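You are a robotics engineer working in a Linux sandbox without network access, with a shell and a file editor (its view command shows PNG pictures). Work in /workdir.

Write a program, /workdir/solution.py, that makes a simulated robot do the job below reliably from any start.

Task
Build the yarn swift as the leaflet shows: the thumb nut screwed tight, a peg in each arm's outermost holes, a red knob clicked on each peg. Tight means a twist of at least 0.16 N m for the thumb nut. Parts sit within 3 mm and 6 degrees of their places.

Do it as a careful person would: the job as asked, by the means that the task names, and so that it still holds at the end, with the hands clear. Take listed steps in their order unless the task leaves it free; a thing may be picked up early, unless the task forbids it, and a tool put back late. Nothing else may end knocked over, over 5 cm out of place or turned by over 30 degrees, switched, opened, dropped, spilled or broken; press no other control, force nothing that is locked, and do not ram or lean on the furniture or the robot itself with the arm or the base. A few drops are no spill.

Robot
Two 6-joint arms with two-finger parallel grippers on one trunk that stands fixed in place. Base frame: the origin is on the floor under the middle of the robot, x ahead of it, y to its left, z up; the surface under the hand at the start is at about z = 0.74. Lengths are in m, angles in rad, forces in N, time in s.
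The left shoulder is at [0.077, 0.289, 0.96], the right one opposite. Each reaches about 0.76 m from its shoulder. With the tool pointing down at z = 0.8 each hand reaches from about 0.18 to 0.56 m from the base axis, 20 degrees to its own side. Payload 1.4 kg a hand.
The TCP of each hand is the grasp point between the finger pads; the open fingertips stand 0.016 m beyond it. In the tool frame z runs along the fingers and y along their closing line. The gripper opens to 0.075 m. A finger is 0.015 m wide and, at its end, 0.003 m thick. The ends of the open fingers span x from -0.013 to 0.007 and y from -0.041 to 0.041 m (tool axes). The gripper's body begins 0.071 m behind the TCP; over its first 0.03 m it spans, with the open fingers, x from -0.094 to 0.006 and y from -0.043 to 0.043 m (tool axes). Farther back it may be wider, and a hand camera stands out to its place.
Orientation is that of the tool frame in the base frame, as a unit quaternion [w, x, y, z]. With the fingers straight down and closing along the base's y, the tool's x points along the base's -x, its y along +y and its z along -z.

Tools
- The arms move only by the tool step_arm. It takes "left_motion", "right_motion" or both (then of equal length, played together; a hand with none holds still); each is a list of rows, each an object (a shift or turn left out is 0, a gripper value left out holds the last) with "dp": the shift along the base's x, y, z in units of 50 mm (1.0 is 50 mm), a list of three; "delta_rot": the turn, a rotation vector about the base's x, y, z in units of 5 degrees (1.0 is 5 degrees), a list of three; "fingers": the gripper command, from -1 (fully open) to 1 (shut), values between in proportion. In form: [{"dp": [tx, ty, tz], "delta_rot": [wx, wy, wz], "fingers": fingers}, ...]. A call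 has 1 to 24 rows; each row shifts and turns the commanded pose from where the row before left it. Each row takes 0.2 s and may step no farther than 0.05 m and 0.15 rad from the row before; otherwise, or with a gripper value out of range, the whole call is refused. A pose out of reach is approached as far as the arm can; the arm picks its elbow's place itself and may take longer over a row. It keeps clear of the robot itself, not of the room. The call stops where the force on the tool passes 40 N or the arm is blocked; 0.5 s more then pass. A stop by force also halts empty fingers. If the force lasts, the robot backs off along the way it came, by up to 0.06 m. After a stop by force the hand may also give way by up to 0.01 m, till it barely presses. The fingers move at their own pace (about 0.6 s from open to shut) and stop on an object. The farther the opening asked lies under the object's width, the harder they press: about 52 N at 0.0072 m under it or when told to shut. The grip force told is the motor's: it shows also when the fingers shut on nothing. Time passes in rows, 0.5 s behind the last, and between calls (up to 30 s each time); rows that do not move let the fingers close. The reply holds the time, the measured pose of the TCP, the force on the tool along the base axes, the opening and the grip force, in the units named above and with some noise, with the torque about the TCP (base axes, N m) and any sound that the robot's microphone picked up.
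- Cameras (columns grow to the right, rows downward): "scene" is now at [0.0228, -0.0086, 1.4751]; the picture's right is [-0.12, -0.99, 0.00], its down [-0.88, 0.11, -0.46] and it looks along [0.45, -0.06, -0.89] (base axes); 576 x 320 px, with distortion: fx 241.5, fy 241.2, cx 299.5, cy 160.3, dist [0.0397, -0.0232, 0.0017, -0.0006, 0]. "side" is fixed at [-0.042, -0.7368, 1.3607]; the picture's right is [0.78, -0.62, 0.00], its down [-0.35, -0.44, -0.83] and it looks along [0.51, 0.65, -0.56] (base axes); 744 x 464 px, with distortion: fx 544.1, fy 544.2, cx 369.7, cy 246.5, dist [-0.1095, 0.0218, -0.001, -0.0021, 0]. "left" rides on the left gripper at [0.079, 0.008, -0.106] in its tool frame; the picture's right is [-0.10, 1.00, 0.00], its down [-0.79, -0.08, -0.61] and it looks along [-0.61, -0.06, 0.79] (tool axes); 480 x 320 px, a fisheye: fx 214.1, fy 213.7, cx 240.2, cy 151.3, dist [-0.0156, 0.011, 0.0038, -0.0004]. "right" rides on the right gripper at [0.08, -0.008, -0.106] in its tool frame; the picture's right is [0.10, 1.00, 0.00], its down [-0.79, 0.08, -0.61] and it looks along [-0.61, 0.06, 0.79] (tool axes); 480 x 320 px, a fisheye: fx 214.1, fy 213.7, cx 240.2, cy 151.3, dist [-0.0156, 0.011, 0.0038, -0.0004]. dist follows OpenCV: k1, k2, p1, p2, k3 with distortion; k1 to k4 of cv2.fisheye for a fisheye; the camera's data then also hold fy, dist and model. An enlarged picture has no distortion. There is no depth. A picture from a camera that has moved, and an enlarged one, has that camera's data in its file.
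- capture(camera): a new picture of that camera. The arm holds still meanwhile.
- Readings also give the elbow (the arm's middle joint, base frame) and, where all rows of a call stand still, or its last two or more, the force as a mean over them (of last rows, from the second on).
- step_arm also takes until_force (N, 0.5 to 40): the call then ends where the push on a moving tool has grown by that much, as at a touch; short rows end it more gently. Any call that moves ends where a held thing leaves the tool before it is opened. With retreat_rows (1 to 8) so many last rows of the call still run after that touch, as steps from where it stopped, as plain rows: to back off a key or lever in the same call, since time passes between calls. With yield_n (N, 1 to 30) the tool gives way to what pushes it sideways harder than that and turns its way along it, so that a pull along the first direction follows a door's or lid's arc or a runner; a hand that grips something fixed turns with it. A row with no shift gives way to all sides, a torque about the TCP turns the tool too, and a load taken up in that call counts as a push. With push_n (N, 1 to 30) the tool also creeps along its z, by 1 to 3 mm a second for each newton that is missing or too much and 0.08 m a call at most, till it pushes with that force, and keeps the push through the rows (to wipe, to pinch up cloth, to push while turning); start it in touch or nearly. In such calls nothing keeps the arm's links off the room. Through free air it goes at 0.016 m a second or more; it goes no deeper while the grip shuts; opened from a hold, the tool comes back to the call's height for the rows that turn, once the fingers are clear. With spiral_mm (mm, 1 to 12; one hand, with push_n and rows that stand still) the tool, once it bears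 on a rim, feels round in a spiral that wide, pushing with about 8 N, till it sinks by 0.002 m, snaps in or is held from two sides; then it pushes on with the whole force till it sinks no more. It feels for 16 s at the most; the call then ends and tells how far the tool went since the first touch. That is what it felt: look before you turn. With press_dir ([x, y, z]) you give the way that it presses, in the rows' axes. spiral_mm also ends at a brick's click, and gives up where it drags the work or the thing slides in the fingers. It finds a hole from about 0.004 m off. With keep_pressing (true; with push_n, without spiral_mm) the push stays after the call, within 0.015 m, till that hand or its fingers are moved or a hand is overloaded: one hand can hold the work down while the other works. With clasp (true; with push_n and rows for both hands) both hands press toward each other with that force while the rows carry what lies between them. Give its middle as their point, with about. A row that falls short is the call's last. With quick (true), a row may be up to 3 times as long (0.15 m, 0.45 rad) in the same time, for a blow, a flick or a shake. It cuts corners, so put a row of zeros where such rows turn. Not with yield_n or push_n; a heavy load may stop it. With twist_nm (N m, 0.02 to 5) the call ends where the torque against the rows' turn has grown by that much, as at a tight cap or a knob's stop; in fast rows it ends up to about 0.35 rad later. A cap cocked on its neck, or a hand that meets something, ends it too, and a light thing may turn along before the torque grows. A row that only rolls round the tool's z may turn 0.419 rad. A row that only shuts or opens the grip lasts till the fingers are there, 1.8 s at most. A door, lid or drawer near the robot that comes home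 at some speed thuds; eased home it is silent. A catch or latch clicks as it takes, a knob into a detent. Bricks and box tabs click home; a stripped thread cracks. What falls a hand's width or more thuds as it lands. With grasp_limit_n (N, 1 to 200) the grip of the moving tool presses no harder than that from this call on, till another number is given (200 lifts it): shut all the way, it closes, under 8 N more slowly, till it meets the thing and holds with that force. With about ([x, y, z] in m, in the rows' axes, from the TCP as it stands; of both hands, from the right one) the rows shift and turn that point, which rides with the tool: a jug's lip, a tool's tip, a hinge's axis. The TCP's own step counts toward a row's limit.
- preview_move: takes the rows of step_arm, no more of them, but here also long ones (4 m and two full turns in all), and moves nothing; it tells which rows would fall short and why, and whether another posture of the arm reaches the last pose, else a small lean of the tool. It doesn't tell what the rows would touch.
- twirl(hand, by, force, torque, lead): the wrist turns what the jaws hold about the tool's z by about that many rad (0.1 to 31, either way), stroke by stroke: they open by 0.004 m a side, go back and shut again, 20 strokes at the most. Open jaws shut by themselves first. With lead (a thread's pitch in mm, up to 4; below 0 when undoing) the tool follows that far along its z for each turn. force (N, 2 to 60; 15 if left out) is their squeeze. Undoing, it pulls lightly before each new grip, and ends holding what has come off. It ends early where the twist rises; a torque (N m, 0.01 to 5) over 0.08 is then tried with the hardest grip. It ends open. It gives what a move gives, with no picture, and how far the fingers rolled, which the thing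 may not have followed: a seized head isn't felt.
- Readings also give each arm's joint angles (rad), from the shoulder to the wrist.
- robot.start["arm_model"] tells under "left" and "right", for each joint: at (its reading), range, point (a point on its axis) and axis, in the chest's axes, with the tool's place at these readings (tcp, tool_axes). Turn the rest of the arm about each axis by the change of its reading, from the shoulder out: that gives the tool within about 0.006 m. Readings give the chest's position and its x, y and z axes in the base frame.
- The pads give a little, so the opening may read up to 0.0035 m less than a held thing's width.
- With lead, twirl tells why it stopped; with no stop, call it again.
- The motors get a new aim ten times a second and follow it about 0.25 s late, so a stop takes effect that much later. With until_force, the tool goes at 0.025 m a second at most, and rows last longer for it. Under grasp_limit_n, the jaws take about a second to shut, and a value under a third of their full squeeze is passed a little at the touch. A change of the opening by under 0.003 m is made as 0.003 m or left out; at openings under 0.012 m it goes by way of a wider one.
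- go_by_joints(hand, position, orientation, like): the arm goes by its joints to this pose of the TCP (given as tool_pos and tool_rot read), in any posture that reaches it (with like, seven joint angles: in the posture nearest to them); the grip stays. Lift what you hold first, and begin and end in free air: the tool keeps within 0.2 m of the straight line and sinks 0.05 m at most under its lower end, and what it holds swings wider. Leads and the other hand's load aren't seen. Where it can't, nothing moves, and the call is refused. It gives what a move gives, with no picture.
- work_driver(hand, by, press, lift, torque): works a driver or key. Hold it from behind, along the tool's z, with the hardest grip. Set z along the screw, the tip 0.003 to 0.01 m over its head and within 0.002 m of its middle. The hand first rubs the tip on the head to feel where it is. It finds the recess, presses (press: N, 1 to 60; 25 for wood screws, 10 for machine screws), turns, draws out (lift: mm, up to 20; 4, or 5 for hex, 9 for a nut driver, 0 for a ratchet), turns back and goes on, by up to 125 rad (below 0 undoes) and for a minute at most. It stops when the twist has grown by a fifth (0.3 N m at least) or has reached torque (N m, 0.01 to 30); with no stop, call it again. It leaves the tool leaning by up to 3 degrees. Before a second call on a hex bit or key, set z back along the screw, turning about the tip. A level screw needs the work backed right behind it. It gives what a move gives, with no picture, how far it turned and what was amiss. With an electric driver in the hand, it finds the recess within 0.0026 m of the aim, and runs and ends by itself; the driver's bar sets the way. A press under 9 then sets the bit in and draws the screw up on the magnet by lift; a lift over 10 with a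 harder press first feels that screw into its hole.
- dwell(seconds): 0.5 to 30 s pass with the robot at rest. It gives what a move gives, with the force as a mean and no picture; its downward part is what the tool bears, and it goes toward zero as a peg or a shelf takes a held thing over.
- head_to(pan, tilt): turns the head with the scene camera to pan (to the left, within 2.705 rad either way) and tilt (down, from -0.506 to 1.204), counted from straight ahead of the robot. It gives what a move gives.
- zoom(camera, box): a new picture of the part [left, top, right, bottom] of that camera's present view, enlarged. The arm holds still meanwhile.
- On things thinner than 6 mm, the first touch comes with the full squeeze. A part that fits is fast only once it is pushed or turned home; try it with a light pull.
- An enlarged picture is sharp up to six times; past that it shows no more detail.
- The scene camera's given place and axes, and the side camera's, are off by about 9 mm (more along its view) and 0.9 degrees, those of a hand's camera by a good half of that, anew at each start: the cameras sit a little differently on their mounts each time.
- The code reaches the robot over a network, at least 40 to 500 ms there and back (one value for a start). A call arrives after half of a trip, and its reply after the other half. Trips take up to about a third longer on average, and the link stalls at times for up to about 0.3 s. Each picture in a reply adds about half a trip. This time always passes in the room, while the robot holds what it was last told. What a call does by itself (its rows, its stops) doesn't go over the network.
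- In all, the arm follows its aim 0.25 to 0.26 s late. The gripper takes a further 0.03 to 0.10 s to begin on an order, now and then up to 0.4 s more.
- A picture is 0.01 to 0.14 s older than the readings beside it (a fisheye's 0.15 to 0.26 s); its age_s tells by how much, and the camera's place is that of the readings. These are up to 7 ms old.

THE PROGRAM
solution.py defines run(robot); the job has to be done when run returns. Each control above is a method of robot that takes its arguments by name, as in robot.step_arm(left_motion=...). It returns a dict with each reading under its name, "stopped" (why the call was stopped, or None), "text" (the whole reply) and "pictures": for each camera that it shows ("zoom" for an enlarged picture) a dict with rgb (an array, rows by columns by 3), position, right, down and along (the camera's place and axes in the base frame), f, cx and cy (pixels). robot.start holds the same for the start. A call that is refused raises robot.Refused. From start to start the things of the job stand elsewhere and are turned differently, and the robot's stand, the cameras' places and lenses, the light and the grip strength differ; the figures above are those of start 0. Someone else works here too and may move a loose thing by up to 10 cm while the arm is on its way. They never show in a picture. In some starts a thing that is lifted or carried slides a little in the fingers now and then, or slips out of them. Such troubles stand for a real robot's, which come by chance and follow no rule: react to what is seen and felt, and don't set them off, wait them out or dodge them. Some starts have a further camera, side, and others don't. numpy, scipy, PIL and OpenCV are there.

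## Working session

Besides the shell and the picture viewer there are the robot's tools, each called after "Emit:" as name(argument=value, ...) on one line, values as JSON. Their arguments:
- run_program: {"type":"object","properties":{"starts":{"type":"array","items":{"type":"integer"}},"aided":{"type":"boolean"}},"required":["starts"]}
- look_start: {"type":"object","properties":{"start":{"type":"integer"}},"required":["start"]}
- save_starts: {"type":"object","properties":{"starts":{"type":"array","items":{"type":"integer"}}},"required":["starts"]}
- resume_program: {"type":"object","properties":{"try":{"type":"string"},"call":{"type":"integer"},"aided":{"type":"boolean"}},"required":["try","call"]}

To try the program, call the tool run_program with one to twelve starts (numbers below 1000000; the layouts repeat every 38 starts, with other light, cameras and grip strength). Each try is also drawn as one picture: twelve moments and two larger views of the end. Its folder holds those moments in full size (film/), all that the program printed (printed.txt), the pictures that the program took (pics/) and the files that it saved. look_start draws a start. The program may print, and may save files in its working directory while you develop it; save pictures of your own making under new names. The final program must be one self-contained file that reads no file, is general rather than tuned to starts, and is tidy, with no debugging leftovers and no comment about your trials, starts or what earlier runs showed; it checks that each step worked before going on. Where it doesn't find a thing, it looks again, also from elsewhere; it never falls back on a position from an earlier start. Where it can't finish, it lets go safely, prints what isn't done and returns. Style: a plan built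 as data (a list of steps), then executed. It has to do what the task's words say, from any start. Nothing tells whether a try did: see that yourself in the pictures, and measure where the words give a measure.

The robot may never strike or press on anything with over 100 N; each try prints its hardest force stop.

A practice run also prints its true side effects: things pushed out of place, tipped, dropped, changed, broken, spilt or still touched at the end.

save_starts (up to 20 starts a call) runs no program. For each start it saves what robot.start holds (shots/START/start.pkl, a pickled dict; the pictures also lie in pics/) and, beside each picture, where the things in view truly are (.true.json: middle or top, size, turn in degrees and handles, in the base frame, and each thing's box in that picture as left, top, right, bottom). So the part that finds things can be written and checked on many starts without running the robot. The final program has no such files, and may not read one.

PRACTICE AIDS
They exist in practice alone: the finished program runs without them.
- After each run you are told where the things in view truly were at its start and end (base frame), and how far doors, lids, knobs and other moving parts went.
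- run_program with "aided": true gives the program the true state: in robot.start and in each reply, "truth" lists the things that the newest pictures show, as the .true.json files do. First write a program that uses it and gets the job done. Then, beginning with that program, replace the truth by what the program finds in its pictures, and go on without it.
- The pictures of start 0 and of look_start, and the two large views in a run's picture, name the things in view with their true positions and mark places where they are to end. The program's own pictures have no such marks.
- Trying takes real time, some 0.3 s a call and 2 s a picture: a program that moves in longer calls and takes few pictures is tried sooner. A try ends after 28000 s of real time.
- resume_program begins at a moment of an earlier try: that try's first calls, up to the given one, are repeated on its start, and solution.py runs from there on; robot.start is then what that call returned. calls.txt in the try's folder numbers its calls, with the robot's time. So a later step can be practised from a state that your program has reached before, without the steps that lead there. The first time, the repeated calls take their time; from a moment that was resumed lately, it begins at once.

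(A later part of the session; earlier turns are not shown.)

```bash
cd /workdir && ls && wc -l src/*.py kit.py x_common.py e3.py && cat src/a_geom.py src/b_model.py
```

```text
an1.py
base.py
dev.py
e1.py
e2.py
e3.py
kin.py
kit.py
last.sh
ld.py
lib0.py
mk.py
mont.py
pics
pre.py
runs
shots
solution.py
src
start0
t1.py
t2.py
t3.py
t4.py
t5.py
t6.py
t7.py
tmp
x_common.py
  126 src/a_geom.py
  166 src/b_model.py
  265 src/c_vision.py
  211 src/d_arm.py
   76 src/e_bench.py
  121 src/f_hands.py
   75 kit.py
   33 x_common.py
   56 e3.py
 1129 total
"""Builds the yarn swift: feet, spacer, washer, arms, thumb nut, pegs and knobs.

The arms are soft and their readings are degrees off, so every fine move is aimed by
fitting a solid model of the kit to the hand camera's pictures. The job itself is the
list PLAN at the end of the file.
"""
import copy
import itertools

import cv2
import numpy as np
from scipy.spatial import ConvexHull
from scipy.spatial.transform import Rotation

MM = 0.001
DEG = np.pi / 180
X, Y, Z = np.eye(3)


# --------------------------------------------------------------------------- rigid motions

def unit(v):
    return v / (np.linalg.norm(v, axis=-1, keepdims=True) + 1e-12)


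def turn(rotvec):
    return cv2.Rodrigues(np.asarray(rotvec, float))[0]


def rotvec(R):
    return Rotation.from_matrix(R).as_rotvec()


def squared(R):
    """The rotation nearest to a matrix of rounded axes."""
    return Rotation.from_matrix(R).as_matrix()


def pose(p=(0, 0, 0), R=None):
    T = np.eye(4)
    T[:3, 3] = p
    if R is not None:
        T[:3, :3] = R
    return T


def flat(x, y, z, yaw=0.0):
    return pose((x, y, z), turn(Z * yaw))


def inv(T):
    return pose(-T[:3, :3].T @ T[:3, 3], T[:3, :3].T)


def apply(T, points):
    return np.asarray(points) @ T[:3, :3].T + T[:3, 3]


def twist(d):
    """The motion that a six-vector (shift, turn) stands for."""
    return pose(d[:3], turn(d[3:]))


def untwist(T):
    return np.r_[T[:3, 3], rotvec(T[:3, :3])]


def shifted(T, v):
    return pose(T[:3, 3] + v, T[:3, :3])


def turned(T, w, about):
    R = turn(w)
    return pose(about + R @ (T[:3, 3] - about), R @ T[:3, :3])


def pose_errors(goals, poses):
    """Shift and turn, in base axes, from each pose to its goal."""
    turns = Rotation.from_matrix(goals[:, :3, :3] @ poses[:, :3, :3].transpose(0, 2, 1))
    return np.c_[goals[:, :3, 3] - poses[:, :3, 3], turns.as_rotvec()]


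def nudged(poses, error):
    """Poses shifted and turned, each about its own origin, by a six-vector in base axes."""
    poses = np.array(poses)
    poses[..., :3, 3] += error[:3]
    poses[..., :3, :3] = turn(error[3:]) @ poses[..., :3, :3]
    return poses


def swing(a, b):
    """The shortest turn, as a rotation vector, from direction a to direction b."""
    axis = np.cross(a, b)
    if np.linalg.norm(axis) < 1e-9 and a @ b < 0:
        return np.pi * unit(np.cross(a, [0.3, 0.5, 0.8]))
    return unit(axis) * np.arctan2(np.linalg.norm(axis), a @ b)


def yaw_of(T):
    return np.arctan2(T[1, 0], T[0, 0])


def tilt_of(T):
    return np.arccos(np.clip(T[2, 2], -1, 1))


def wrap(angle, period=2 * np.pi):
    return (angle + period / 2) % period - period / 2


def heading(angle):
    return np.array([np.cos(angle), np.sin(angle), 0.0])


def spread(shift_mm, turn_deg):
    """Covariance of a pose from standard deviations along and about its own axes."""
    return np.diag(np.r_[np.ones(3) * shift_mm * MM, np.ones(3) * turn_deg * DEG] ** 2)


def carry_over(cov, T):
    """A covariance given in one frame, seen from the frame that stands at T in it."""
    R, p = T[:3, :3], T[:3, 3]
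    A = np.zeros((6, 6))
    A[:3, :3] = A[3:, 3:] = R.T
    A[:3, 3:] = R.T @ np.cross(np.eye(3), p).T
    return A @ cov @ A.T


# --------------------------------------------------------------------------- the solid model

COLOURS = {"mat": (125, 165, 130), "wood": (205, 160, 105), "dark": (135, 90, 65),
           "rim": (130, 95, 65), "steel": (150, 155, 150), "white": (240, 235, 235),
           "brass": (160, 125, 25), "red": (190, 45, 40), "hole": (60, 45, 30),
           "finger": (68, 68, 66), "paper": (205, 200, 190), "unknown": (128, 128, 128)}
STUFF = list(COLOURS)


class Solid:
    """A convex solid of one stuff, given by its corners in mm."""

    def __init__(self, corners, stuff, edges=True):
        corners = np.asarray(corners, float) * MM
        hull = ConvexHull(corners)
        self.stuff = STUFF.index(stuff)
        self.corners = corners[hull.vertices]
        self.centre = (corners.max(0) + corners.min(0)) / 2
        self.radius = np.linalg.norm(corners - self.centre, axis=1).max()
        self.planes = np.unique(np.round(hull.equations, 7), axis=0)
        pieces = []
        for face, (simplex, others) in enumerate(zip(hull.simplices, hull.neighbors)):
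            for k, other in enumerate(others):
                n, m = hull.equations[face, :3], hull.equations[other, :3]
                if other > face and n @ m < 0.99999:
                    a, b = corners[np.delete(simplex, k)]
                    t = np.linspace(0, 1, int(np.linalg.norm(b - a) / 0.008) + 2)[:, None]
                    line = a + t * (b - a)
                    pieces += [(p, q, n, m) for p, q in zip(line, line[1:])]
        self.pieces = np.array(pieces).reshape(-1, 4, 3)
        ends = self.pieces[:, :2].reshape(-1, 3)
        self.samples = ends[np.unique(np.round(ends / 0.004), axis=0, return_index=True)[1]]
        if not edges:
            self.pieces = self.pieces[:0]

    def hit(self, origin, rays):
        """How far each ray goes before it enters the solid (inf if it never does)."""
        depth = np.full(len(rays), np.inf)
        to_centre = self.centre - origin
        near = np.flatnonzero(to_centre @ to_centre - (rays @ to_centre) ** 2 < self.radius ** 2)
        slope = rays[near] @ self.planes[:, :3].T
        t = -(self.planes[:, :3] @ origin + self.planes[:, 3]) / np.where(slope == 0, 1e-12, slope)
        enter = np.where(slope < 0, t, -np.inf).max(1)
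        leave = np.where(slope >= 0, t, np.inf).min(1)
        inside = (enter < leave) & (enter > 0)
        depth[near[inside]] = enter[inside]
        return depth

    def moved(self, T):
        other = copy.copy(self)
        other.corners, other.centre = apply(T, self.corners), apply(T, self.centre)
        other.samples = apply(T, self.samples)
        normals = self.planes[:, :3] @ T[:3, :3].T
        other.planes = np.c_[normals, self.planes[:, 3] - normals @ T[:3, 3]]
        other.pieces = self.pieces @ T[:3, :3].T + np.outer([1, 1, 0, 0], T[:3, 3])
        return other

    def gap(self, points):
        """A lower bound of each point's distance from the solid; below zero inside it."""
        return (points @ self.planes[:, :3].T + self.planes[:, 3]).max(1)


def box(x, y, z, stuff, edges=True):
    return Solid(list(itertools.product(x, y, z)), stuff, edges)


def lathe(profile, stuff, x=0.0, sides=32, edges=True):
    """A turned solid from (radius, height) pairs."""
    angles = np.arange(sides) * 2 * np.pi / sides
    grow = 2 / (1 + np.cos(np.pi / sides))
    return Solid([(x + grow * r * np.cos(a), grow * r * np.sin(a), z)
                  for r, z in profile for a in angles], stuff, edges)


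def bore(radius, low, high, x=0.0):
    """A hole, drawn as a dark disc just under either face."""
    return lathe([(radius, low + 0.8), (radius, high - 0.8)], "hole", x, 20)


def bar(length, stuff, notch_up, holes=()):
    """A half-lapped bar with its origin under its middle."""
    half, lap = length / 2, (0, 9) if notch_up else (9, 18)
    ends = [box((s * NOTCH, s * half), (-15, 15), (0, 18), stuff) for s in (-1, 1)]
    return (ends + [box((-NOTCH, NOTCH), (-15, 15), lap, stuff), bore(4.35, *lap)]
            + [bore(4.35, 0, 18, s * x) for x in holes for s in (-1, 1)])


def finger(side):
    """One finger in the tool's axes, with its inner face at y = 0."""
    def slab(*levels):
        return [(x, side * y, z) for level, z in levels for x, y in level]
    return [Solid(slab(*levels), "finger") for levels in zip(FINGER, FINGER[1:])]


NOTCH = 15.6
HOLES = (100, 130, 160)
FINGER = [([(6.0, 0), (6.0, 2.7), (-6.7, 2.7), (-6.7, 0)], 16.0),
          ([(6.3, 0.95), (6.3, 7.6), (-30.8, 5.3), (-30.8, 0.95)], -11.5),
          ([(8.0, 4.1), (8.0, 27.5), (-73.6, 12.0), (-73.6, 4.1)], -62.0)]
SHAPES = {
    "board": [box((-150, 170), (-410, 410), (-1, 0), "mat"),
              box((-150, 170), (-410, 410), (-9, -1), "rim", edges=False),
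              box((-900, 900), (-1200, 1200), (-30, -9), "wood", edges=False),
              box((41, 69), (-390, -210), (0, 18), "wood")],
    "foot": bar(250, "dark", True)[:3] + [lathe([(3.85, 9), (3.85, 89.2), (3.05, 90)], "steel", sides=20)],
    "cross foot": bar(250, "dark", False),
    "lower arm": bar(360, "wood", True, HOLES),
    "upper arm": bar(360, "wood", False, HOLES),
    "spacer": [lathe([(19, 0), (20, 1), (20, 7), (16, 13)], "wood"),
               lathe([(16, 12), (16, 22)], "wood"),
               lathe([(16, 21), (20, 27), (20, 33), (19, 34)], "wood"), bore(4.35, 0, 34)],
    "washer": [lathe([(16.5, 0), (17, 0.5), (17, 5.5), (16.5, 6)], "white")],
    "nut": [lathe([(11.5, 0), (13.6, 2), (13.8, 17), (12.3, 19)], "brass"), bore(4.35, 0, 19)],
    "peg": [lathe([(3, 0), (4, 1), (4, 15)], "dark", sides=20),
            lathe([(7, 15), (7, 82)], "dark", sides=24),
            lathe([(3, 82), (3, 88), (2.3, 89)], "dark", sides=16)],
    "knob": [lathe([(11.4, 0), (12, 1), (12, 10), (11.6, 12), (10, 16), (6.5, 19), (2, 20)],
                   "red", sides=24)],
    "gripper": [box((-94, 10), (-50, 50), (-100, -63), "finger", edges=False),
                lathe([(36, -210), (36, -100)], "finger", x=-44, sides=12, edges=False)],
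    "camera": [box((60, 100), (-26, 26), (-135, -90), "finger", edges=False)],
    "platform": [box((-300, 150), (-450, 450), (840, 905), "finger", edges=False)],
}
FINGERS = {side: finger(side) for side in (1, -1)}


class Body:
    """A thing with its pose T, in the room or, when carried, in the tool's frame."""

    def __init__(self, kind, T, cov=None, carried=False):
        self.kind, self.T, self.cov, self.carried = kind, T, cov, carried
        self.solids = list(SHAPES[kind])
        self.support, self.seen = 0.0, 0

    @property
    def p(self):
        return self.T[:3, 3]

    def join(self, other, T):
        """Takes another body in as a fixed part of this one, at T in this one's frame."""
        self.solids += [solid.moved(T) for solid in other.solids]


def gripper(opening):
    hand = Body("gripper", pose(), spread(5, 0.5), carried=True)
    for side, solids in FINGERS.items():
        hand.solids += [solid.moved(pose(Y * side * opening / 2)) for solid in solids]
    return hand


def clearance(solids, T, bodies, enough=0.03):
    """The smallest gap, up to enough, between solids that stand at T and other bodies."""
    least = enough
    for body in bodies:
        M = inv(body.T) @ T
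        back = inv(M)
        for mine in solids:
            centre = apply(M, mine.centre)
            for theirs in body.solids:
                if (np.linalg.norm(centre - theirs.centre) < mine.radius + theirs.radius + least
                        and theirs.gap(centre[None])[0] < mine.radius + least):
                    least = min(least, theirs.gap(apply(M, mine.samples)).min(),
                                mine.gap(apply(back, theirs.samples)).min())
    return least
```

```bash
cd /workdir && cat src/c_vision.py src/e_bench.py
```

```text
# --------------------------------------------------------------------------- fitting pictures

def features(rgb):
    """Two hues and a lightness, all such that a colour cast cancels in a difference."""
    r, g, b = np.moveaxis(np.log(np.asarray(rgb, np.float32) + 12), -1, 0)
    return np.stack([r - g, 0.7 * (b - g), 0.15 * (r + g + b)], -1)


PALETTE = features(list(COLOURS.values()))


class View:
    """One picture with its lens."""

    def __init__(self, picture):
        self.rgb = np.asarray(picture["rgb"], np.float32)
        self.smooth = cv2.GaussianBlur(self.rgb, (0, 0), 0.7)
        self.features = features(self.smooth)
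        self.f = np.array([picture["f"], picture.get("fy", picture["f"])])
        self.centre = np.array([picture["cx"], picture["cy"]]) - PIXEL_MIDDLE
        self.size = np.array(self.rgb.shape[1::-1])
        self.dist, self.fisheye = picture.get("dist"), picture.get("model") == "fisheye"
        axes = np.column_stack([picture["right"], picture["down"], picture["along"]])
        self.T = pose(picture["position"], Rotation.from_matrix(axes).as_matrix())

    def project(self, P):
        """Pixels of points given in the camera's axes."""
        xy, z, k = P[..., :2], P[..., 2:], self.dist
        if self.fisheye:
            r = np.linalg.norm(xy, axis=-1, keepdims=True) + 1e-12
            t = np.arctan2(r, z)
            xy = xy / r * t * np.polyval([k[3], k[2], k[1], k[0], 1], t * t)
        else:
            xy = xy / np.maximum(z, 1e-4)
            if k is not None:
                r = np.minimum((xy ** 2).sum(-1, keepdims=True), 2.5)
                x, y = xy[..., :1], xy[..., 1:]
                xy = xy * np.polyval([k[4], k[1], k[0], 1], r) + np.concatenate(
                    [2 * k[2] * x * y + k[3] * (r + 2 * x * x),
                     k[2] * (r + 2 * y * y) + 2 * k[3] * x * y], -1)
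        return xy * self.f + self.centre

    def rays(self, uv):
        """Directions, in the camera's axes, that pixels look along."""
        xy = ((np.asarray(uv, float) - self.centre) / self.f).reshape(-1, 1, 2)
        if self.dist is not None:
            lens = cv2.fisheye if self.fisheye else cv2
            xy = lens.undistortPoints(xy, np.eye(3), np.array(self.dist, float))
        return unit(np.c_[xy.reshape(-1, 2), np.ones(len(xy))])

    def shows(self, uv, margin=3):
        inside = ((uv > margin) & (uv < self.size - 1 - margin)).all(-1)
        if self.fisheye:
            inside &= np.linalg.norm(uv - self.centre, axis=-1) < 0.48 * self.size[0] - margin
        return inside


PIXEL_MIDDLE = 0.0


def read(image, uv):
    return cv2.remap(image, uv.astype(np.float32), None, cv2.INTER_LINEAR,
                     borderMode=cv2.BORDER_REPLICATE)


def cast(placed, rays):
    """Depth, stuff and body of the first solid on each ray from the camera."""
    depth = np.full(len(rays), np.inf)
    stuff, owner = np.full(len(rays), STUFF.index("unknown")), np.full(len(rays), -1)
    for index, (body, M) in enumerate(placed):
        origin, local = inv(M)[:3, 3], rays @ M[:3, :3]
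        for solid in body.solids:
            d = solid.hit(origin, local) - (0.002 if solid.stuff == STUFF.index("hole") else 0)
            nearer = d < depth
            depth[nearer], stuff[nearer], owner[nearer] = d[nearer], solid.stuff, index
    return depth, stuff, owner


class Outline:
    """Points on the edges that a view should show, with the contrast expected across each."""

    def __init__(self, view, placed, only=None, step=4.0):
        found = [np.zeros((0, 8))]
        for index, (body, M) in enumerate(placed):
            if only is None or body in only:
                found += [self._contour(view, solid, M, index, step) for solid in body.solids]
        found = np.vstack(found)
        P, out, owner, stuff = found[:, :3], found[:, 3:6], found[:, 6].astype(int), found[:, 7]
        far = np.linalg.norm(P, axis=1)
        aside = out * far[:, None] / view.f[0]
        depth, seen, whose = (a.reshape(4, -1) for a in cast(
            placed, unit(np.vstack([P + k * aside for k in (-2.0, -0.6, 0.6, 3.0)]))))
        contrast = PALETTE[seen[2]] - PALETTE[seen[1]]
        keep = ((seen[0] == stuff) & (seen[1] == stuff) & (whose[1] == owner)
                & (np.abs(depth[1] - far) < 0.008) & (depth[2] > far - 0.003)
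                & (seen[2] == seen[3]) & (seen[2] != STUFF.index("unknown"))
                & (np.linalg.norm(contrast, axis=1) > 0.12))
        self.P, self.out, self.owner = P[keep], out[keep], owner[keep]
        self.contrast = contrast[keep] / (contrast[keep] ** 2).sum(1, keepdims=True)
        self.uv = view.project(self.P)
        along = view.project(self.P + 1e-5 * np.cross(self.out, unit(self.P))) - self.uv
        normal = unit(along[:, ::-1] * [1, -1])
        across = ((view.project(self.P + 1e-5 * self.out) - self.uv) * normal).sum(1) / 1e-5
        self.normal, self.scale = normal * np.sign(across)[:, None], np.abs(across)

    @staticmethod
    def _contour(view, solid, M, index, step):
        origin = inv(M)[:3, 3]
        a, b, n, m = solid.pieces.transpose(1, 0, 2)
        rim = (((a - origin) * n).sum(1) > 0) != (((a - origin) * m).sum(1) > 0)
        if solid.stuff == STUFF.index("hole"):
            rim = (np.abs(n[:, 2] - m[:, 2]) > 0.5) & (np.abs(a[:, 2] - origin[2])
                                                       < np.abs(solid.centre[2] - origin[2]))
        a, b, outward = apply(M, a[rim]), apply(M, b[rim]), (n + m)[rim]
        ua, ub = view.project(a), view.project(b)
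        length = np.linalg.norm(ub - ua, axis=1) * (view.shows(ua, -20) | view.shows(ub, -20))
        length = np.cumsum(np.minimum(length, 100) * (a[:, 2] > 0.01))
        if not len(length) or length[-1] < step:
            return np.zeros((0, 8))
        marks = np.arange(step / 2, length[-1], step)
        k = np.searchsorted(length, marks)
        t = (length[k] - marks) / np.diff(np.r_[0, length])[k]
        P = b[k] + t[:, None] * (a - b)[k]
        out = unit(np.cross((b - a)[k], P))
        if solid.stuff == STUFF.index("hole"):
            outward = outward * [1, 1, 0]
        out *= np.sign((out * (outward[k] @ M[:3, :3].T)).sum(1))[:, None]
        rows = np.c_[P, out, np.full(len(P), index), np.full(len(P), solid.stuff)]
        return rows[view.shows(view.project(P))]

    def likeness(self, change):
        """How well changes of colour, one row for each point, agree with the expected ones."""
        wanted = self.contrast[:, None]
        share = (change * wanted).sum(-1)
        amiss = np.sqrt(np.maximum((change ** 2).sum(-1) * (wanted ** 2).sum(-1) - share ** 2, 0))
        return share - 0.5 * amiss

    def measure(self, view, reach):
        """How many pixels outward each edge truly lies, and whether it was found."""
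        s = np.arange(-reach - 3, reach + 4)
        profile = read(view.features, self.uv[:, None] + s[:, None] * self.normal[:, None])
        like = self.likeness(profile[:, 4:] - profile[:, :-4])
        peak = (like[:, 1:-1] >= like[:, :-2]) & (like[:, 1:-1] >= like[:, 2:])
        like, s = like[:, 1:-1] * peak, s[3:-3]
        best = (np.minimum(like, 0.8) * np.exp(-0.6 * (s / reach) ** 2)).argmax(1)
        offset, found = s[best].astype(float), like[np.arange(len(best)), best] > 0.25
        fine = np.arange(-2.5, 2.6, 0.5)
        for _ in range(2):
            colour = read(view.smooth, self.uv[:, None]
                          + (offset[:, None] + fine)[..., None] * self.normal[:, None])
            inner, outer = colour[:, :2].mean(1, keepdims=True), colour[:, -2:].mean(1, keepdims=True)
            share = ((colour - inner) * (outer - inner)).sum(-1) / (((outer - inner) ** 2).sum(-1) + 1)
            offset += np.clip(5.5 * (0.5 - np.clip(share, 0, 1).mean(1)), -1, 1)
        return offset, found

    def scan(self, view, motions, width):
        """Mean likeness of the outline after each of many motions in the camera's axes."""
        if not len(self.P):
            return np.zeros(len(motions))
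        uv = view.project(np.einsum("mij,nj->nmi", motions[:, :3, :3], self.P) + motions[:, :3, 3])
        blurred = cv2.GaussianBlur(view.features, (0, 0), 0.5 * width)
        aside = width * self.normal[:, None]
        like = self.likeness(read(blurred, uv + aside) - read(blurred, uv - aside))
        return (np.clip(like, 0, 0.8) * view.shows(uv)).mean(0)


class Sight:
    """Pictures from one standing camera, whose pose C in the room is known to within cov.

    mount is the camera's pose in the tool's frame, where carried bodies are given.
    """

    def __init__(self, views, C, cov, mount=None):
        self.views, self.C, self.cov, self.mount = list(views), C, cov, mount

    def frame(self, body):
        return inv(self.mount if body.carried else self.C)

    def place(self, bodies):
        return [(body, self.frame(body) @ body.T) for body in bodies]

    def ground(self, view, uv, z):
        """Where the rays of pixels meet the level z."""
        rays = view.rays(uv) @ self.C[:3, :3].T
        return self.C[:3, 3] + rays * ((z - self.C[2, 3]) / np.minimum(rays[:, 2:], -0.05))

    def aim(self, bodies, span):
        """Turns the camera to where the room's edges agree best with the first view."""
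        view = self.views[0]
        for span, count in ((span, 15), (span / 5, 7)):
            outline = Outline(view, self.place(bodies), [b for b in bodies if not b.carried], 9)
            grid = np.linspace(-span, span, count)
            turns = list(itertools.product(grid, grid, np.linspace(-span, span, 5) * 0.7))
            motions = np.array([pose(R=turn(w)) for w in turns])
            score = outline.scan(view, motions, max(2.0, view.f[0] * (grid[1] - grid[0]) * 0.7))
            self.C = self.C @ inv(motions[score.argmax()])

    def seek(self, body, bodies, poses, width=2.5, view=0):
        """Moves a body to the best of many poses near its own; gives that pose's score."""
        outline = Outline(self.views[view], self.place(bodies), [body], 5)
        frame = self.frame(body)
        score = outline.scan(self.views[view], frame @ np.array(poses) @ inv(frame @ body.T), width)
        body.T = poses[int(score.argmax())]
        return score.max()

    def fit(self, bodies, free=(), reaches=(10, 6, 4, 3, 3), camera=True, only=None, start=None):
        """Adjusts the camera and the free bodies, each held to its prior, to the edges seen."""
        movers = list(free)
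        priors = [self.C if start is None else start] + [b.T for b in movers]
        weights = [np.linalg.inv(c) for c in [self.cov if camera else np.eye(6) * 1e-14]
                   + [b.cov for b in movers]]
        for reach in reaches:
            placed = self.place(bodies)
            rows, offsets, owners, shown = [np.zeros((0, 6 * len(priors)))], [[]], [[]], [[]]
            for view in self.views:
                outline = Outline(view, placed, only, 3.0 if view.fisheye else 5.0)
                if len(outline.P):
                    closer = 1.0 if view is self.views[0] or reach < 4 else 1.5
                    offset, found = outline.measure(view, int(reach * closer))
                    rows.append(self._slopes(outline, placed, movers)[found])
                    offsets.append(offset[found])
                    owners.append(outline.owner[found])
                    shown.append(outline.owner)
            J, r = np.vstack(rows), np.concatenate(offsets)
            drift = np.concatenate([untwist(inv(T0) @ T) for T0, T in
                                    zip(priors, [self.C] + [b.T for b in movers])])
            prior = np.zeros((len(drift), len(drift)))
            for k, w in enumerate(weights):
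                prior[6 * k:6 * k + 6, 6 * k:6 * k + 6] = w
            d = np.zeros(len(drift))
            for width in np.array([1.0, 0.7, 0.5, 0.4, 0.3, 0.25]) * reach:
                w = 0.5 / (1 + ((r - J @ d) / width) ** 2) ** 2
                H = J.T @ (J * w[:, None]) + prior
                d = np.linalg.solve(H, J.T @ (w * r) - prior @ drift)
            self.C = self.C @ twist(d[:6])
            for k, body in enumerate(movers, 1):
                body.T = body.T @ twist(d[6 * k:6 * k + 6])
        agree = np.concatenate(owners)[np.abs(r - J @ d) < 1.3]
        shown, posterior = np.concatenate(shown), np.linalg.inv(H)
        for index, body in enumerate(bodies):
            if only is None or body in only:
                body.seen = int((shown == index).sum())
                body.support = (agree == index).sum() / max(body.seen, 1)
        if camera:
            self.doubt = posterior[:6, :6]
        for k, body in enumerate(movers, 1):
            body.doubt = posterior[6 * k:6 * k + 6, 6 * k:6 * k + 6]
        return len(agree) / max(len(shown), 1)

    @staticmethod
    def _slopes(outline, placed, movers):
        """Pixels that each edge point moves outward for each motion of camera and bodies."""
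        g = outline.out * outline.scale[:, None]
        J = np.zeros((len(g), 6 + 6 * len(movers)))
        for index, (body, M) in enumerate(placed):
            mine = outline.owner == index
            P, G = outline.P[mine], g[mine]
            if not body.carried:
                J[mine, :6] = -np.c_[G, np.cross(P, G)]
            if body in movers:
                k = 6 + 6 * movers.index(body)
                J[mine, k:k + 6] = np.c_[G @ M[:3, :3], np.cross(P - M[:3, 3], G) @ M[:3, :3]]
        return J


# --------------------------------------------------------------------------- looking

ON_TOP = spread([4, 4, 0.2], [0.1, 0.1, 3])              # how a thing on a level top may differ
IN_HAND = spread([2, 0.5, 2], [0.7, 3, 0.7])             # and one between the fingers


def zoom_box(lens, P, magnify):
    """The part of a camera's view around a point given in its axes."""
    half = np.full(2, lens.size[1] / 2) if lens.fisheye else lens.size / 2
    half = half / magnify
    middle = np.clip(lens.project(P), half, lens.size - half)
    return [int(round(v)) for v in (*(middle - half), *(middle + half))]


class Bench:
    """What is known of the things on the table, and the ways to look at them."""

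    def __init__(self, robot):
        self.robot = robot
        self.arms = {hand: Arm(robot, hand) for hand in ("left", "right")}
        self.bodies = []

    def all(self, kind):
        return [body for body in self.bodies if body.kind == kind]

    def one(self, kind):
        return self.all(kind)[0]

    def shoot(self, arm, close=None, magnify=2.0, wide=True):
        """Takes the hand camera's whole view and one enlarged around a point in the room."""
        views = []
        if wide:
            views.append(View(self.robot.capture(camera=arm.hand)["pictures"][arm.hand]))
        if close is not None:
            part = zoom_box(arm.lens, apply(inv(arm.T @ arm.mount), close), magnify)
            views.append(View(self.robot.zoom(camera=arm.hand, box=part)["pictures"]["zoom"]))
        moved = 4 if arm.looked is None else min(1.0, np.abs(arm.q - arm.looked).max())
        cov = spread(1 + 4 * moved, 0.3 + 1.5 * moved)
        return Sight(views, arm.T @ arm.mount, cov, arm.mount)

    def around(self, arm):
        return self.bodies + [gripper(arm.opening)] + ([arm.load] if arm.load else [])

    def orient(self, arm, sight):
        """Finds where the camera stands from the room's edges in its whole view."""
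        bodies, guess = self.around(arm), sight.C
        sight.aim(bodies, max(2 * np.sqrt(sight.cov[3, 3]), 2 * DEG) if arm.looked is not None else 10 * DEG)
        return Sight.fit(sight, bodies, reaches=(9, 6, 4), only=self.bodies, start=guess)

    def look(self, arm, close=None, free=(), wide=True, magnify=2.0):
        """Fits the hand's pose and that of the free bodies to new pictures of its camera."""
        sight = self.shoot(arm, close, magnify, wide)
        if wide and np.abs(arm.q - arm.looked).max() > 0.15:
            self.orient(arm, sight)
        bodies = self.around(arm)
        if arm.load in free:
            arm.load.cov = carry_over(IN_HAND, arm.load.T)
        sight.fit(bodies, free, (7, 5, 4, 3, 3), only=[b for b in bodies if b.kind != "gripper"])
        arm.correct(sight.C @ inv(arm.mount))
        return sight

    def calibrate(self, arm):
        """Finds how the camera sits on its hand, from the fingers in its view."""
        sight = self.shoot(arm, apply(arm.T, [0, 0, -0.005]), 1.6)
        self.orient(arm, sight)
        hand = gripper(arm.opening)
        shifts = np.arange(-16, 17, 2) * MM
        sight.seek(hand, self.bodies + [hand], [pose((x, y, 0)) for x in shifts for y in shifts])
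        sight.fit(self.bodies + [hand], [hand], (8, 6, 4, 3, 2), camera=False, only=[hand])
        if hand.support < 0.5:
            raise Setback(f"the {arm.hand} camera does not show its fingers")
        arm.mount = inv(hand.T) @ arm.mount
        arm.correct(sight.C @ inv(arm.mount))
        return sight, hand
```

```bash
cd /workdir && cat src/d_arm.py src/f_hands.py
```

```text
# --------------------------------------------------------------------------- the arms

FRICTION = np.array([7, 26, 18, 22, 18, 18]) * 1e-3      # how far a moving joint trails its aim
SCATTER = np.array([1.5, 4, 4, 3, 3, 4]) * 1e-3          # how much a joint's stop scatters
OPEN = 0.075


class Setback(Exception):
    """A step did not go as it should."""


class Chain:
    """The six joints of one arm."""

    def __init__(self, model, chest):
        used = [k for k, (low, high) in enumerate(model["range"]) if high > low]
        self.home = np.array(model["at"])[used]
        self.low, self.high = np.array(model["range"])[used].T
        self.points = apply(chest, np.array(model["point"])[used])
        self.axes = unit(np.array(model["axis"])[used] @ chest[:3, :3].T)
        self.tool = chest @ pose(model["tcp"], squared(np.array(model["tool_axes"]).T))
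        upper, fore = unit(np.diff(self.points[1:4], axis=0))
        self.low[2] = self.home[2] - np.arccos(upper @ fore) + 0.1

    def forward(self, q):
        """Tool poses and Jacobians for rows of joint angles."""
        q = np.atleast_2d(q)
        T = np.tile(np.eye(4), (len(q), 1, 1))
        axes, points = np.zeros((2, len(q), 6, 3))
        for k, (axis, point) in enumerate(zip(self.axes, self.points)):
            axes[:, k], points[:, k] = T[:, :3, :3] @ axis, T[:, :3, :3] @ point + T[:, :3, 3]
            step = np.tile(np.eye(4), (len(q), 1, 1))
            step[:, :3, :3] = Rotation.from_rotvec((q[:, k:k + 1] - self.home[k]) * axis).as_matrix()
            step[:, :3, 3] = point - step[:, :3, :3] @ point
            T = T @ step
        T = T @ self.tool
        J = np.concatenate([np.cross(axes, T[:, None, :3, 3] - points), axes], 2)
        return T, J.transpose(0, 2, 1)

    def solve(self, goals, seed=None, offset=0.0):
        """Readings for tool poses, and how far each stays from its limits (-1: no reach)."""
        goals = np.reshape(goals, (-1, 4, 4))
        q = np.tile(self.home if seed is None else seed, (len(goals), 1))
        if seed is None:
            q[:, 0] += (self.bearing(goals[:, :3, 3]) - self.bearing(self.points[3])) * self.axes[0, 2]
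            q[:, 5] = 0
        for _ in range(25):
            T, J = self.forward(q + offset)
            error = pose_errors(goals, T)
            if np.abs(error).max() < 2e-5:
                break
            Jt = J.transpose(0, 2, 1)
            step = (Jt @ np.linalg.solve(J @ Jt + 2e-5 * np.eye(6), error[..., None]))[..., 0]
            q = np.clip(q + step / np.maximum(1, np.abs(step).max(1, keepdims=True) / 0.5),
                        self.low, self.high)
        margin = np.minimum(q - self.low, self.high - q).min(1)
        return q, np.where(np.abs(error).max(1) < 1e-3, margin, -1.0)

    def bearing(self, points):
        away = np.asarray(points)[..., :2] - self.points[0, :2]
        return np.arctan2(away[..., 1], away[..., 0])


class Arm:
    """One arm: its readings, what they are off by, and moves that allow for friction.

    Joint angles are always those that are read; poses are always true ones.
    """

    def __init__(self, robot, hand):
        start = robot.start
        chest = pose(start["chest position"], squared(np.array(start["chest axes"]).T))
        self.robot, self.hand, self.chain = robot, hand, Chain(start["arm_model"][hand], chest)
        self.q, self.load, self.lag = self.chain.home, None, np.array([-FRICTION, FRICTION])
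        self.error = np.zeros(12)
        self.doubt = np.diag(np.r_[0.02, 0.02, 0.03, [0.05] * 3, 0.012, 0.012, 0.004, [0.01] * 3] ** 2)
        self.note(start)
        self.aim, self.adrift, self.looked = self.q.copy(), False, None
        self.lens = View(start["pictures"][hand])
        self.mount = inv(self.reading) @ self.lens.T

    def note(self, reply):
        w, *xyz = reply[self.hand + "_tool_rot"]
        self.reading = pose(reply[self.hand + "_tool_pos"], Rotation.from_quat([*xyz, w]).as_matrix())
        self.q = self.chain.solve(self.reading, self.q)[0][0]
        self.opening, self.force = reply[self.hand + "_opening"], reply[self.hand + "_force"]
        self.reply = reply
        return reply

    def forward(self, q):
        T, J = self.chain.forward(q + self.error[:6])
        return nudged(T, self.error[6:]), J

    def solve(self, goals, seed=None):
        return self.chain.solve(nudged(np.reshape(goals, (-1, 4, 4)), -self.error[6:]), seed,
                                self.error[:6])

    @property
    def T(self):
        return self.forward(self.q)[0][0]

    def correct(self, T):
        """Shares what the tool is seen to be off by between the joints and a local remainder."""
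        moved = 0 if self.looked is None else min(1.0, np.abs(self.q - self.looked).max())
        self.doubt[6:, 6:] += spread(0.5 + 2 * moved, 0.1 + 0.4 * moved)
        poses, J = self.forward(self.q)
        H = np.c_[J[0], np.eye(6)]
        gain = self.doubt @ H.T @ np.linalg.inv(H @ self.doubt @ H.T)
        self.doubt -= gain @ H @ self.doubt
        for _ in range(2):
            self.error += gain @ pose_errors(T[None], self.T[None])[0]
        self.looked = self.q.copy()

    def rows(self, aims, grip=None):
        """Rows that take the commanded pose through these joint angles."""
        poses = self.chain.forward(np.vstack([self.aim, aims]))[0]
        rows = []
        for step in pose_errors(poses[1:], poses[:-1]):
            count = int(max(np.linalg.norm(step[:3]) / 0.049, np.linalg.norm(step[3:]) / 0.148)) + 1
            row = {"dp": (step[:3] / count / 0.05).tolist(),
                   "delta_rot": (step[3:] / count / (5 * DEG)).tolist()}
            if grip is not None:
                row["fingers"] = float(np.clip(1 - 2 * grip / OPEN, -1, 1))
            rows += [row] * count
        return rows

    def send(self, aims, grip=None, **options):
        rows = self.rows(aims, grip)
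        self.aim = np.array(aims[-1])
        for first in range(0, len(rows), 24):
            reply = self.note(self.robot.step_arm(
                **{self.hand + "_motion": rows[first:first + 24]}, **options))
            if reply["stopped"] or any(key.startswith(self.hand + " hand out") for key in reply):
                self.aim, self.adrift = self.q.copy(), True
                break
        return reply

    def follow(self, path, grip=None, free=True, **options):
        """Goes through joint angles, each joint aimed ahead by what its friction takes.

        After a move in free air, what is left over goes into the next moves' allowance.
        """
        last, way, aims = self.q.copy(), np.zeros(6, int), []
        for q in path:
            moves = np.abs(q - last) > 1e-3
            way[moves], last[moves] = np.sign(q - last)[moves], q[moves]
            aims.append(last + np.choose(way + 1, [self.lag[0], self.lag.mean(0), self.lag[1]]))
        adrift, self.adrift = self.adrift, False
        reply = self.send(aims + aims[-1:] * 2, grip, **options)
        if free and not self.adrift:
            if adrift:
                self.aim += self.q - last
            else:
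                share = np.array([(way < 0) * 0.7 + (way > 0) * 0.3, (way > 0) * 0.7 + (way < 0) * 0.3])
                self.lag += share * np.clip(last - self.q, -0.03, 0.03)
        self.adrift |= adrift and not free
        return reply

    def line(self, *goals, pace=0.03):
        """Joint angles along straight lines through tool poses."""
        poses = [self.T]
        for goal in goals:
            T, error = poses[-1], pose_errors(goal[None], poses[-1][None])[0]
            count = int(max(np.linalg.norm(error[:3]), 0.3 * np.linalg.norm(error[3:])) / pace) + 1
            poses += [nudged(T, error * t / count) for t in range(1, count + 1)]
        q, margin = self.solve(poses[1:], self.q)
        if margin.min() < 0:
            raise Setback(f"the {self.hand} hand does not reach that far")
        return q

    def sweep(self, *corners):
        """Joint angles, a row's length apart, along straight lines through the corners."""
        path = [self.q]
        for corner in corners:
            q = path[-1]
            poses = self.chain.forward(q + np.linspace(0, 1, 9)[:, None] * (corner - q))[0]
            steps = pose_errors(poses[1:], poses[:-1])
            count = int(8 * max(np.linalg.norm(steps[:, :3], axis=1).max() / 0.04,
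                                np.linalg.norm(steps[:, 3:], axis=1).max() / 0.14)) + 1
            path += [q + (corner - q) * t / count for t in range(1, count + 1)]
        return np.array(path[1:])

    def move(self, *goals, pace=0.03, **options):
        return self.follow(self.line(*goals, pace=pace), **options)

    def grip(self, opening, **options):
        return self.send([self.aim], opening, **options)

    def trim(self, goal, point, slack, rounds=6):
        """Nudges those joints that best bring a point of the tool to its place at the goal.

        slack holds, as rows, shifts and turns of about the size that may be left over.
        Gives what is left over in those units.
        """
        weight, at = np.linalg.inv(slack).T, pose(point)
        for attempt in range(rounds + 1):
            T, J = (a[0] for a in self.forward(self.q))
            J[:3] += np.cross(J[3:].T, T[:3, :3] @ point).T
            A, error = weight @ J, weight @ pose_errors((goal @ at)[None], (T @ at)[None])[0]
            if np.abs(error).max() < 1 or attempt == rounds:
                return np.abs(error).max()
            choices = []
            for chosen in map(np.array, itertools.product((False, True), repeat=6)):
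                if chosen.any():
                    step = np.zeros(6)
                    step[chosen] = np.linalg.lstsq(A[:, chosen], error, rcond=None)[0]
                    choices.append((((error - A @ step) ** 2).sum() + 0.5 * np.abs(step / 0.05).sum()
                                    + ((A * SCATTER)[:, chosen] ** 2).sum(), step))
            self.follow([self.q + min(choices, key=lambda choice: choice[0])[1]])


# --------------------------------------------------------------------------- choosing grasps

PADS = np.array([-1, 0, 9]) * MM                          # the middle of the pads, in the tool's axes
DOWN = np.diag([-1.0, 1.0, -1.0])
RAISE = np.array([0, -1, 0, 1, 0, 0])                     # lifts the tool and leaves its lean
PARK = {"left": (0.26, 0.42, 1.0), "right": (0.26, -0.42, 1.0)}
# kind: width between the fingers, height of the fingertips over the part's underside
GRIPS = {"cross foot": (0.030, 0.003), "lower arm": (0.030, 0.003), "upper arm": (0.030, 0.003),
         "spacer": (0.040, 0.003), "washer": (0.034, -0.003), "nut": (0.027, 0.004),
         "peg": (0.014, 0.045), "knob": (0.024, 0.0025)}
GAPE, HOVER = 0.016, 0.05                                 # room round a part, and over it for a look
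BARS = ("cross foot", "lower arm", "upper arm")


def grasp(kind, yaw, pitch, along=0.0):
    """The tool's pose in a part's frame; a pitch above zero leans the wrist back."""
    height = GRIPS[kind][1] + 0.007 * (np.cos(pitch) + abs(np.sin(pitch)))
    return (flat(0, 0, height, yaw) @ pose(X * along, turn(-Y * pitch) @ DOWN) @ pose(-PADS))


def strain(arm, poses):
    """How awkward each tool pose is for an arm; inf where it is out of reach."""
    q, margin = arm.solve(poses)
    room = np.minimum(q - arm.chain.low, arm.chain.high - q)
    cost = 0.1 * q[:, 5] ** 2 + (0.05 / np.maximum(room, 0.01)).sum(1) + 0.3 / np.maximum(room[:, 2], 0.01)
    return np.where((margin > 0.06) & (room[:, 2] > 0.33), cost, np.inf)


def spins(kind):
    """The turns about its own z that leave a part looking the same."""
    return [flat(0, 0, 0, yaw) for yaw in np.arange(-180, 180, 180 if kind in BARS else 15) * DEG]


def grasps(kind):
    """Ways to hold a kind of part, each with a cost."""
    if kind not in BARS:
        return [(0.002 * (pitch - 10) ** 2, grasp(kind, 0, pitch * DEG)) for pitch in range(-20, 46, 8)]
    offsets = (25, 35, -25, -35, -45) if kind == "lower arm" else (28, 38, -38, -48)
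    return [(0.002 * pitch ** 2 + 0.02 * abs(along) + (along < 0), grasp(kind, 0, pitch * DEG, along * MM))
            for pitch in range(-8, 33, 8) for along in offsets]


class Hands(Bench):
    """Getting about without touching anything."""

    def hand_solids(self, opening, load=None):
        solids = gripper(opening).solids + SHAPES["camera"]
        return solids + ([s.moved(load.T) for s in load.solids] if load else [])

    def obstacles(self, *but):
        return [b for b in self.bodies if b not in but] + [Body("platform", pose())]

    def travel(self, arm, goal, grip=None):
        """Goes to a tool pose by a way that is lifted just enough to clear everything."""
        q, margin = arm.solve(goal)
        if margin[0] < 0:
            raise Setback(f"the {arm.hand} hand does not reach that far")
        solids, things = self.hand_solids(max(arm.opening, grip or 0), arm.load), self.obstacles()
        ends = np.array([arm.q, q[0]])
        poses, J = arm.forward(ends)
        heights, rates = poses[:, 2, 3], J[:, 2] @ RAISE
        wanted = min(0.015, *(clearance(solids, T, things) - 0.001 for T in poses))
        for level in np.arange(heights.min(), heights.max() + 0.16, 0.02):
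            high = ends + np.outer(np.maximum(level - heights, 0) / rates, RAISE)
            way = arm.forward(high[0] + np.linspace(0, 1, 16)[:, None] * (high[1] - high[0]))[0]
            if all(clearance(solids, T, things, wanted) >= wanted for T in way):
                break
        corners = [c for c, end in zip(high, ends) if np.abs(c - end).max() > 1e-3] + [ends[1]]
        arm.follow(arm.sweep(*corners), grip)

    def park(self, arm):
        place = np.array(PARK[arm.hand])
        if np.linalg.norm(arm.T[:3, 3] - place) > 0.04:
            self.travel(arm, pose(place, turn(Z * arm.chain.bearing(place)) @ DOWN))

    def options(self, arm, poses, costs, rise):
        """Tool poses that an arm reaches, also when risen by so much, easiest first."""
        poses = np.array(poses)
        costs = costs + strain(arm, poses) + strain(arm, nudged(poses, np.r_[Z * rise, 0, 0, 0]))
        return [(costs[k], poses[k]) for k in np.argsort(costs) if np.isfinite(costs[k])]

    def first_clear(self, options, opening, rise, things):
        solids = self.hand_solids(opening)
        for cost, T in options:
            if all(clearance(solids, shifted(T, Z * rise * t), things, 0.002) > 0.0012
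                   for t in (0, 0.25, 0.6, 1)):
                return cost, T
        return np.inf, None

    def pick_options(self, arm, part, G):
        rolls = np.array([0, 5, -5, 10, -10, 14, -14, 18, -18] if part.kind in BARS else [0])
        poses = [part.T @ spin @ pose(Z * 0.02 * abs(np.sin(roll * DEG)), turn(X * roll * DEG)) @ G
                 for spin in spins(part.kind) for roll in rolls]
        return self.options(arm, poses, np.tile(0.01 * rolls ** 2, len(spins(part.kind))), HOVER)

    def choose(self, arms, part, seats, entry):
        """The easiest arm, grasp, tool pose at the part and pose of the part among the seats.

        seats holds (cost, pose) pairs; the part comes down on them from the height entry.
        """
        width, things, found = GRIPS[part.kind][0], self.obstacles(part), []
        places = [seat @ spin for _, seat in seats for spin in spins(part.kind)]
        costs = np.repeat([cost for cost, _ in seats], len(spins(part.kind)))
        for arm, (cost, G) in itertools.product(arms, grasps(part.kind)):
            puts = self.options(arm, [place @ G for place in places], costs, entry + 0.015)
            picks = puts and self.pick_options(arm, part, G)
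            if picks:
                found.append((cost + picks[0][0] + puts[0][0], cost, arm, G, picks, puts))
        best = (np.inf,)
        for least, cost, arm, G, picks, puts in sorted(found, key=lambda f: f[0]):
            if least >= best[0]:
                break
            put_cost, put = self.first_clear(puts, width + 0.01, entry, things)
            pick_cost, at = self.first_clear(picks * (put is not None), width + GAPE, HOVER, things)
            if cost + put_cost + pick_cost < best[0]:
                best = (cost + put_cost + pick_cost, arm, G, at, put @ inv(G))
        if len(best) == 1:
            raise Setback(f"no hand can take the {part.kind} to its place")
        return best[1:]
```

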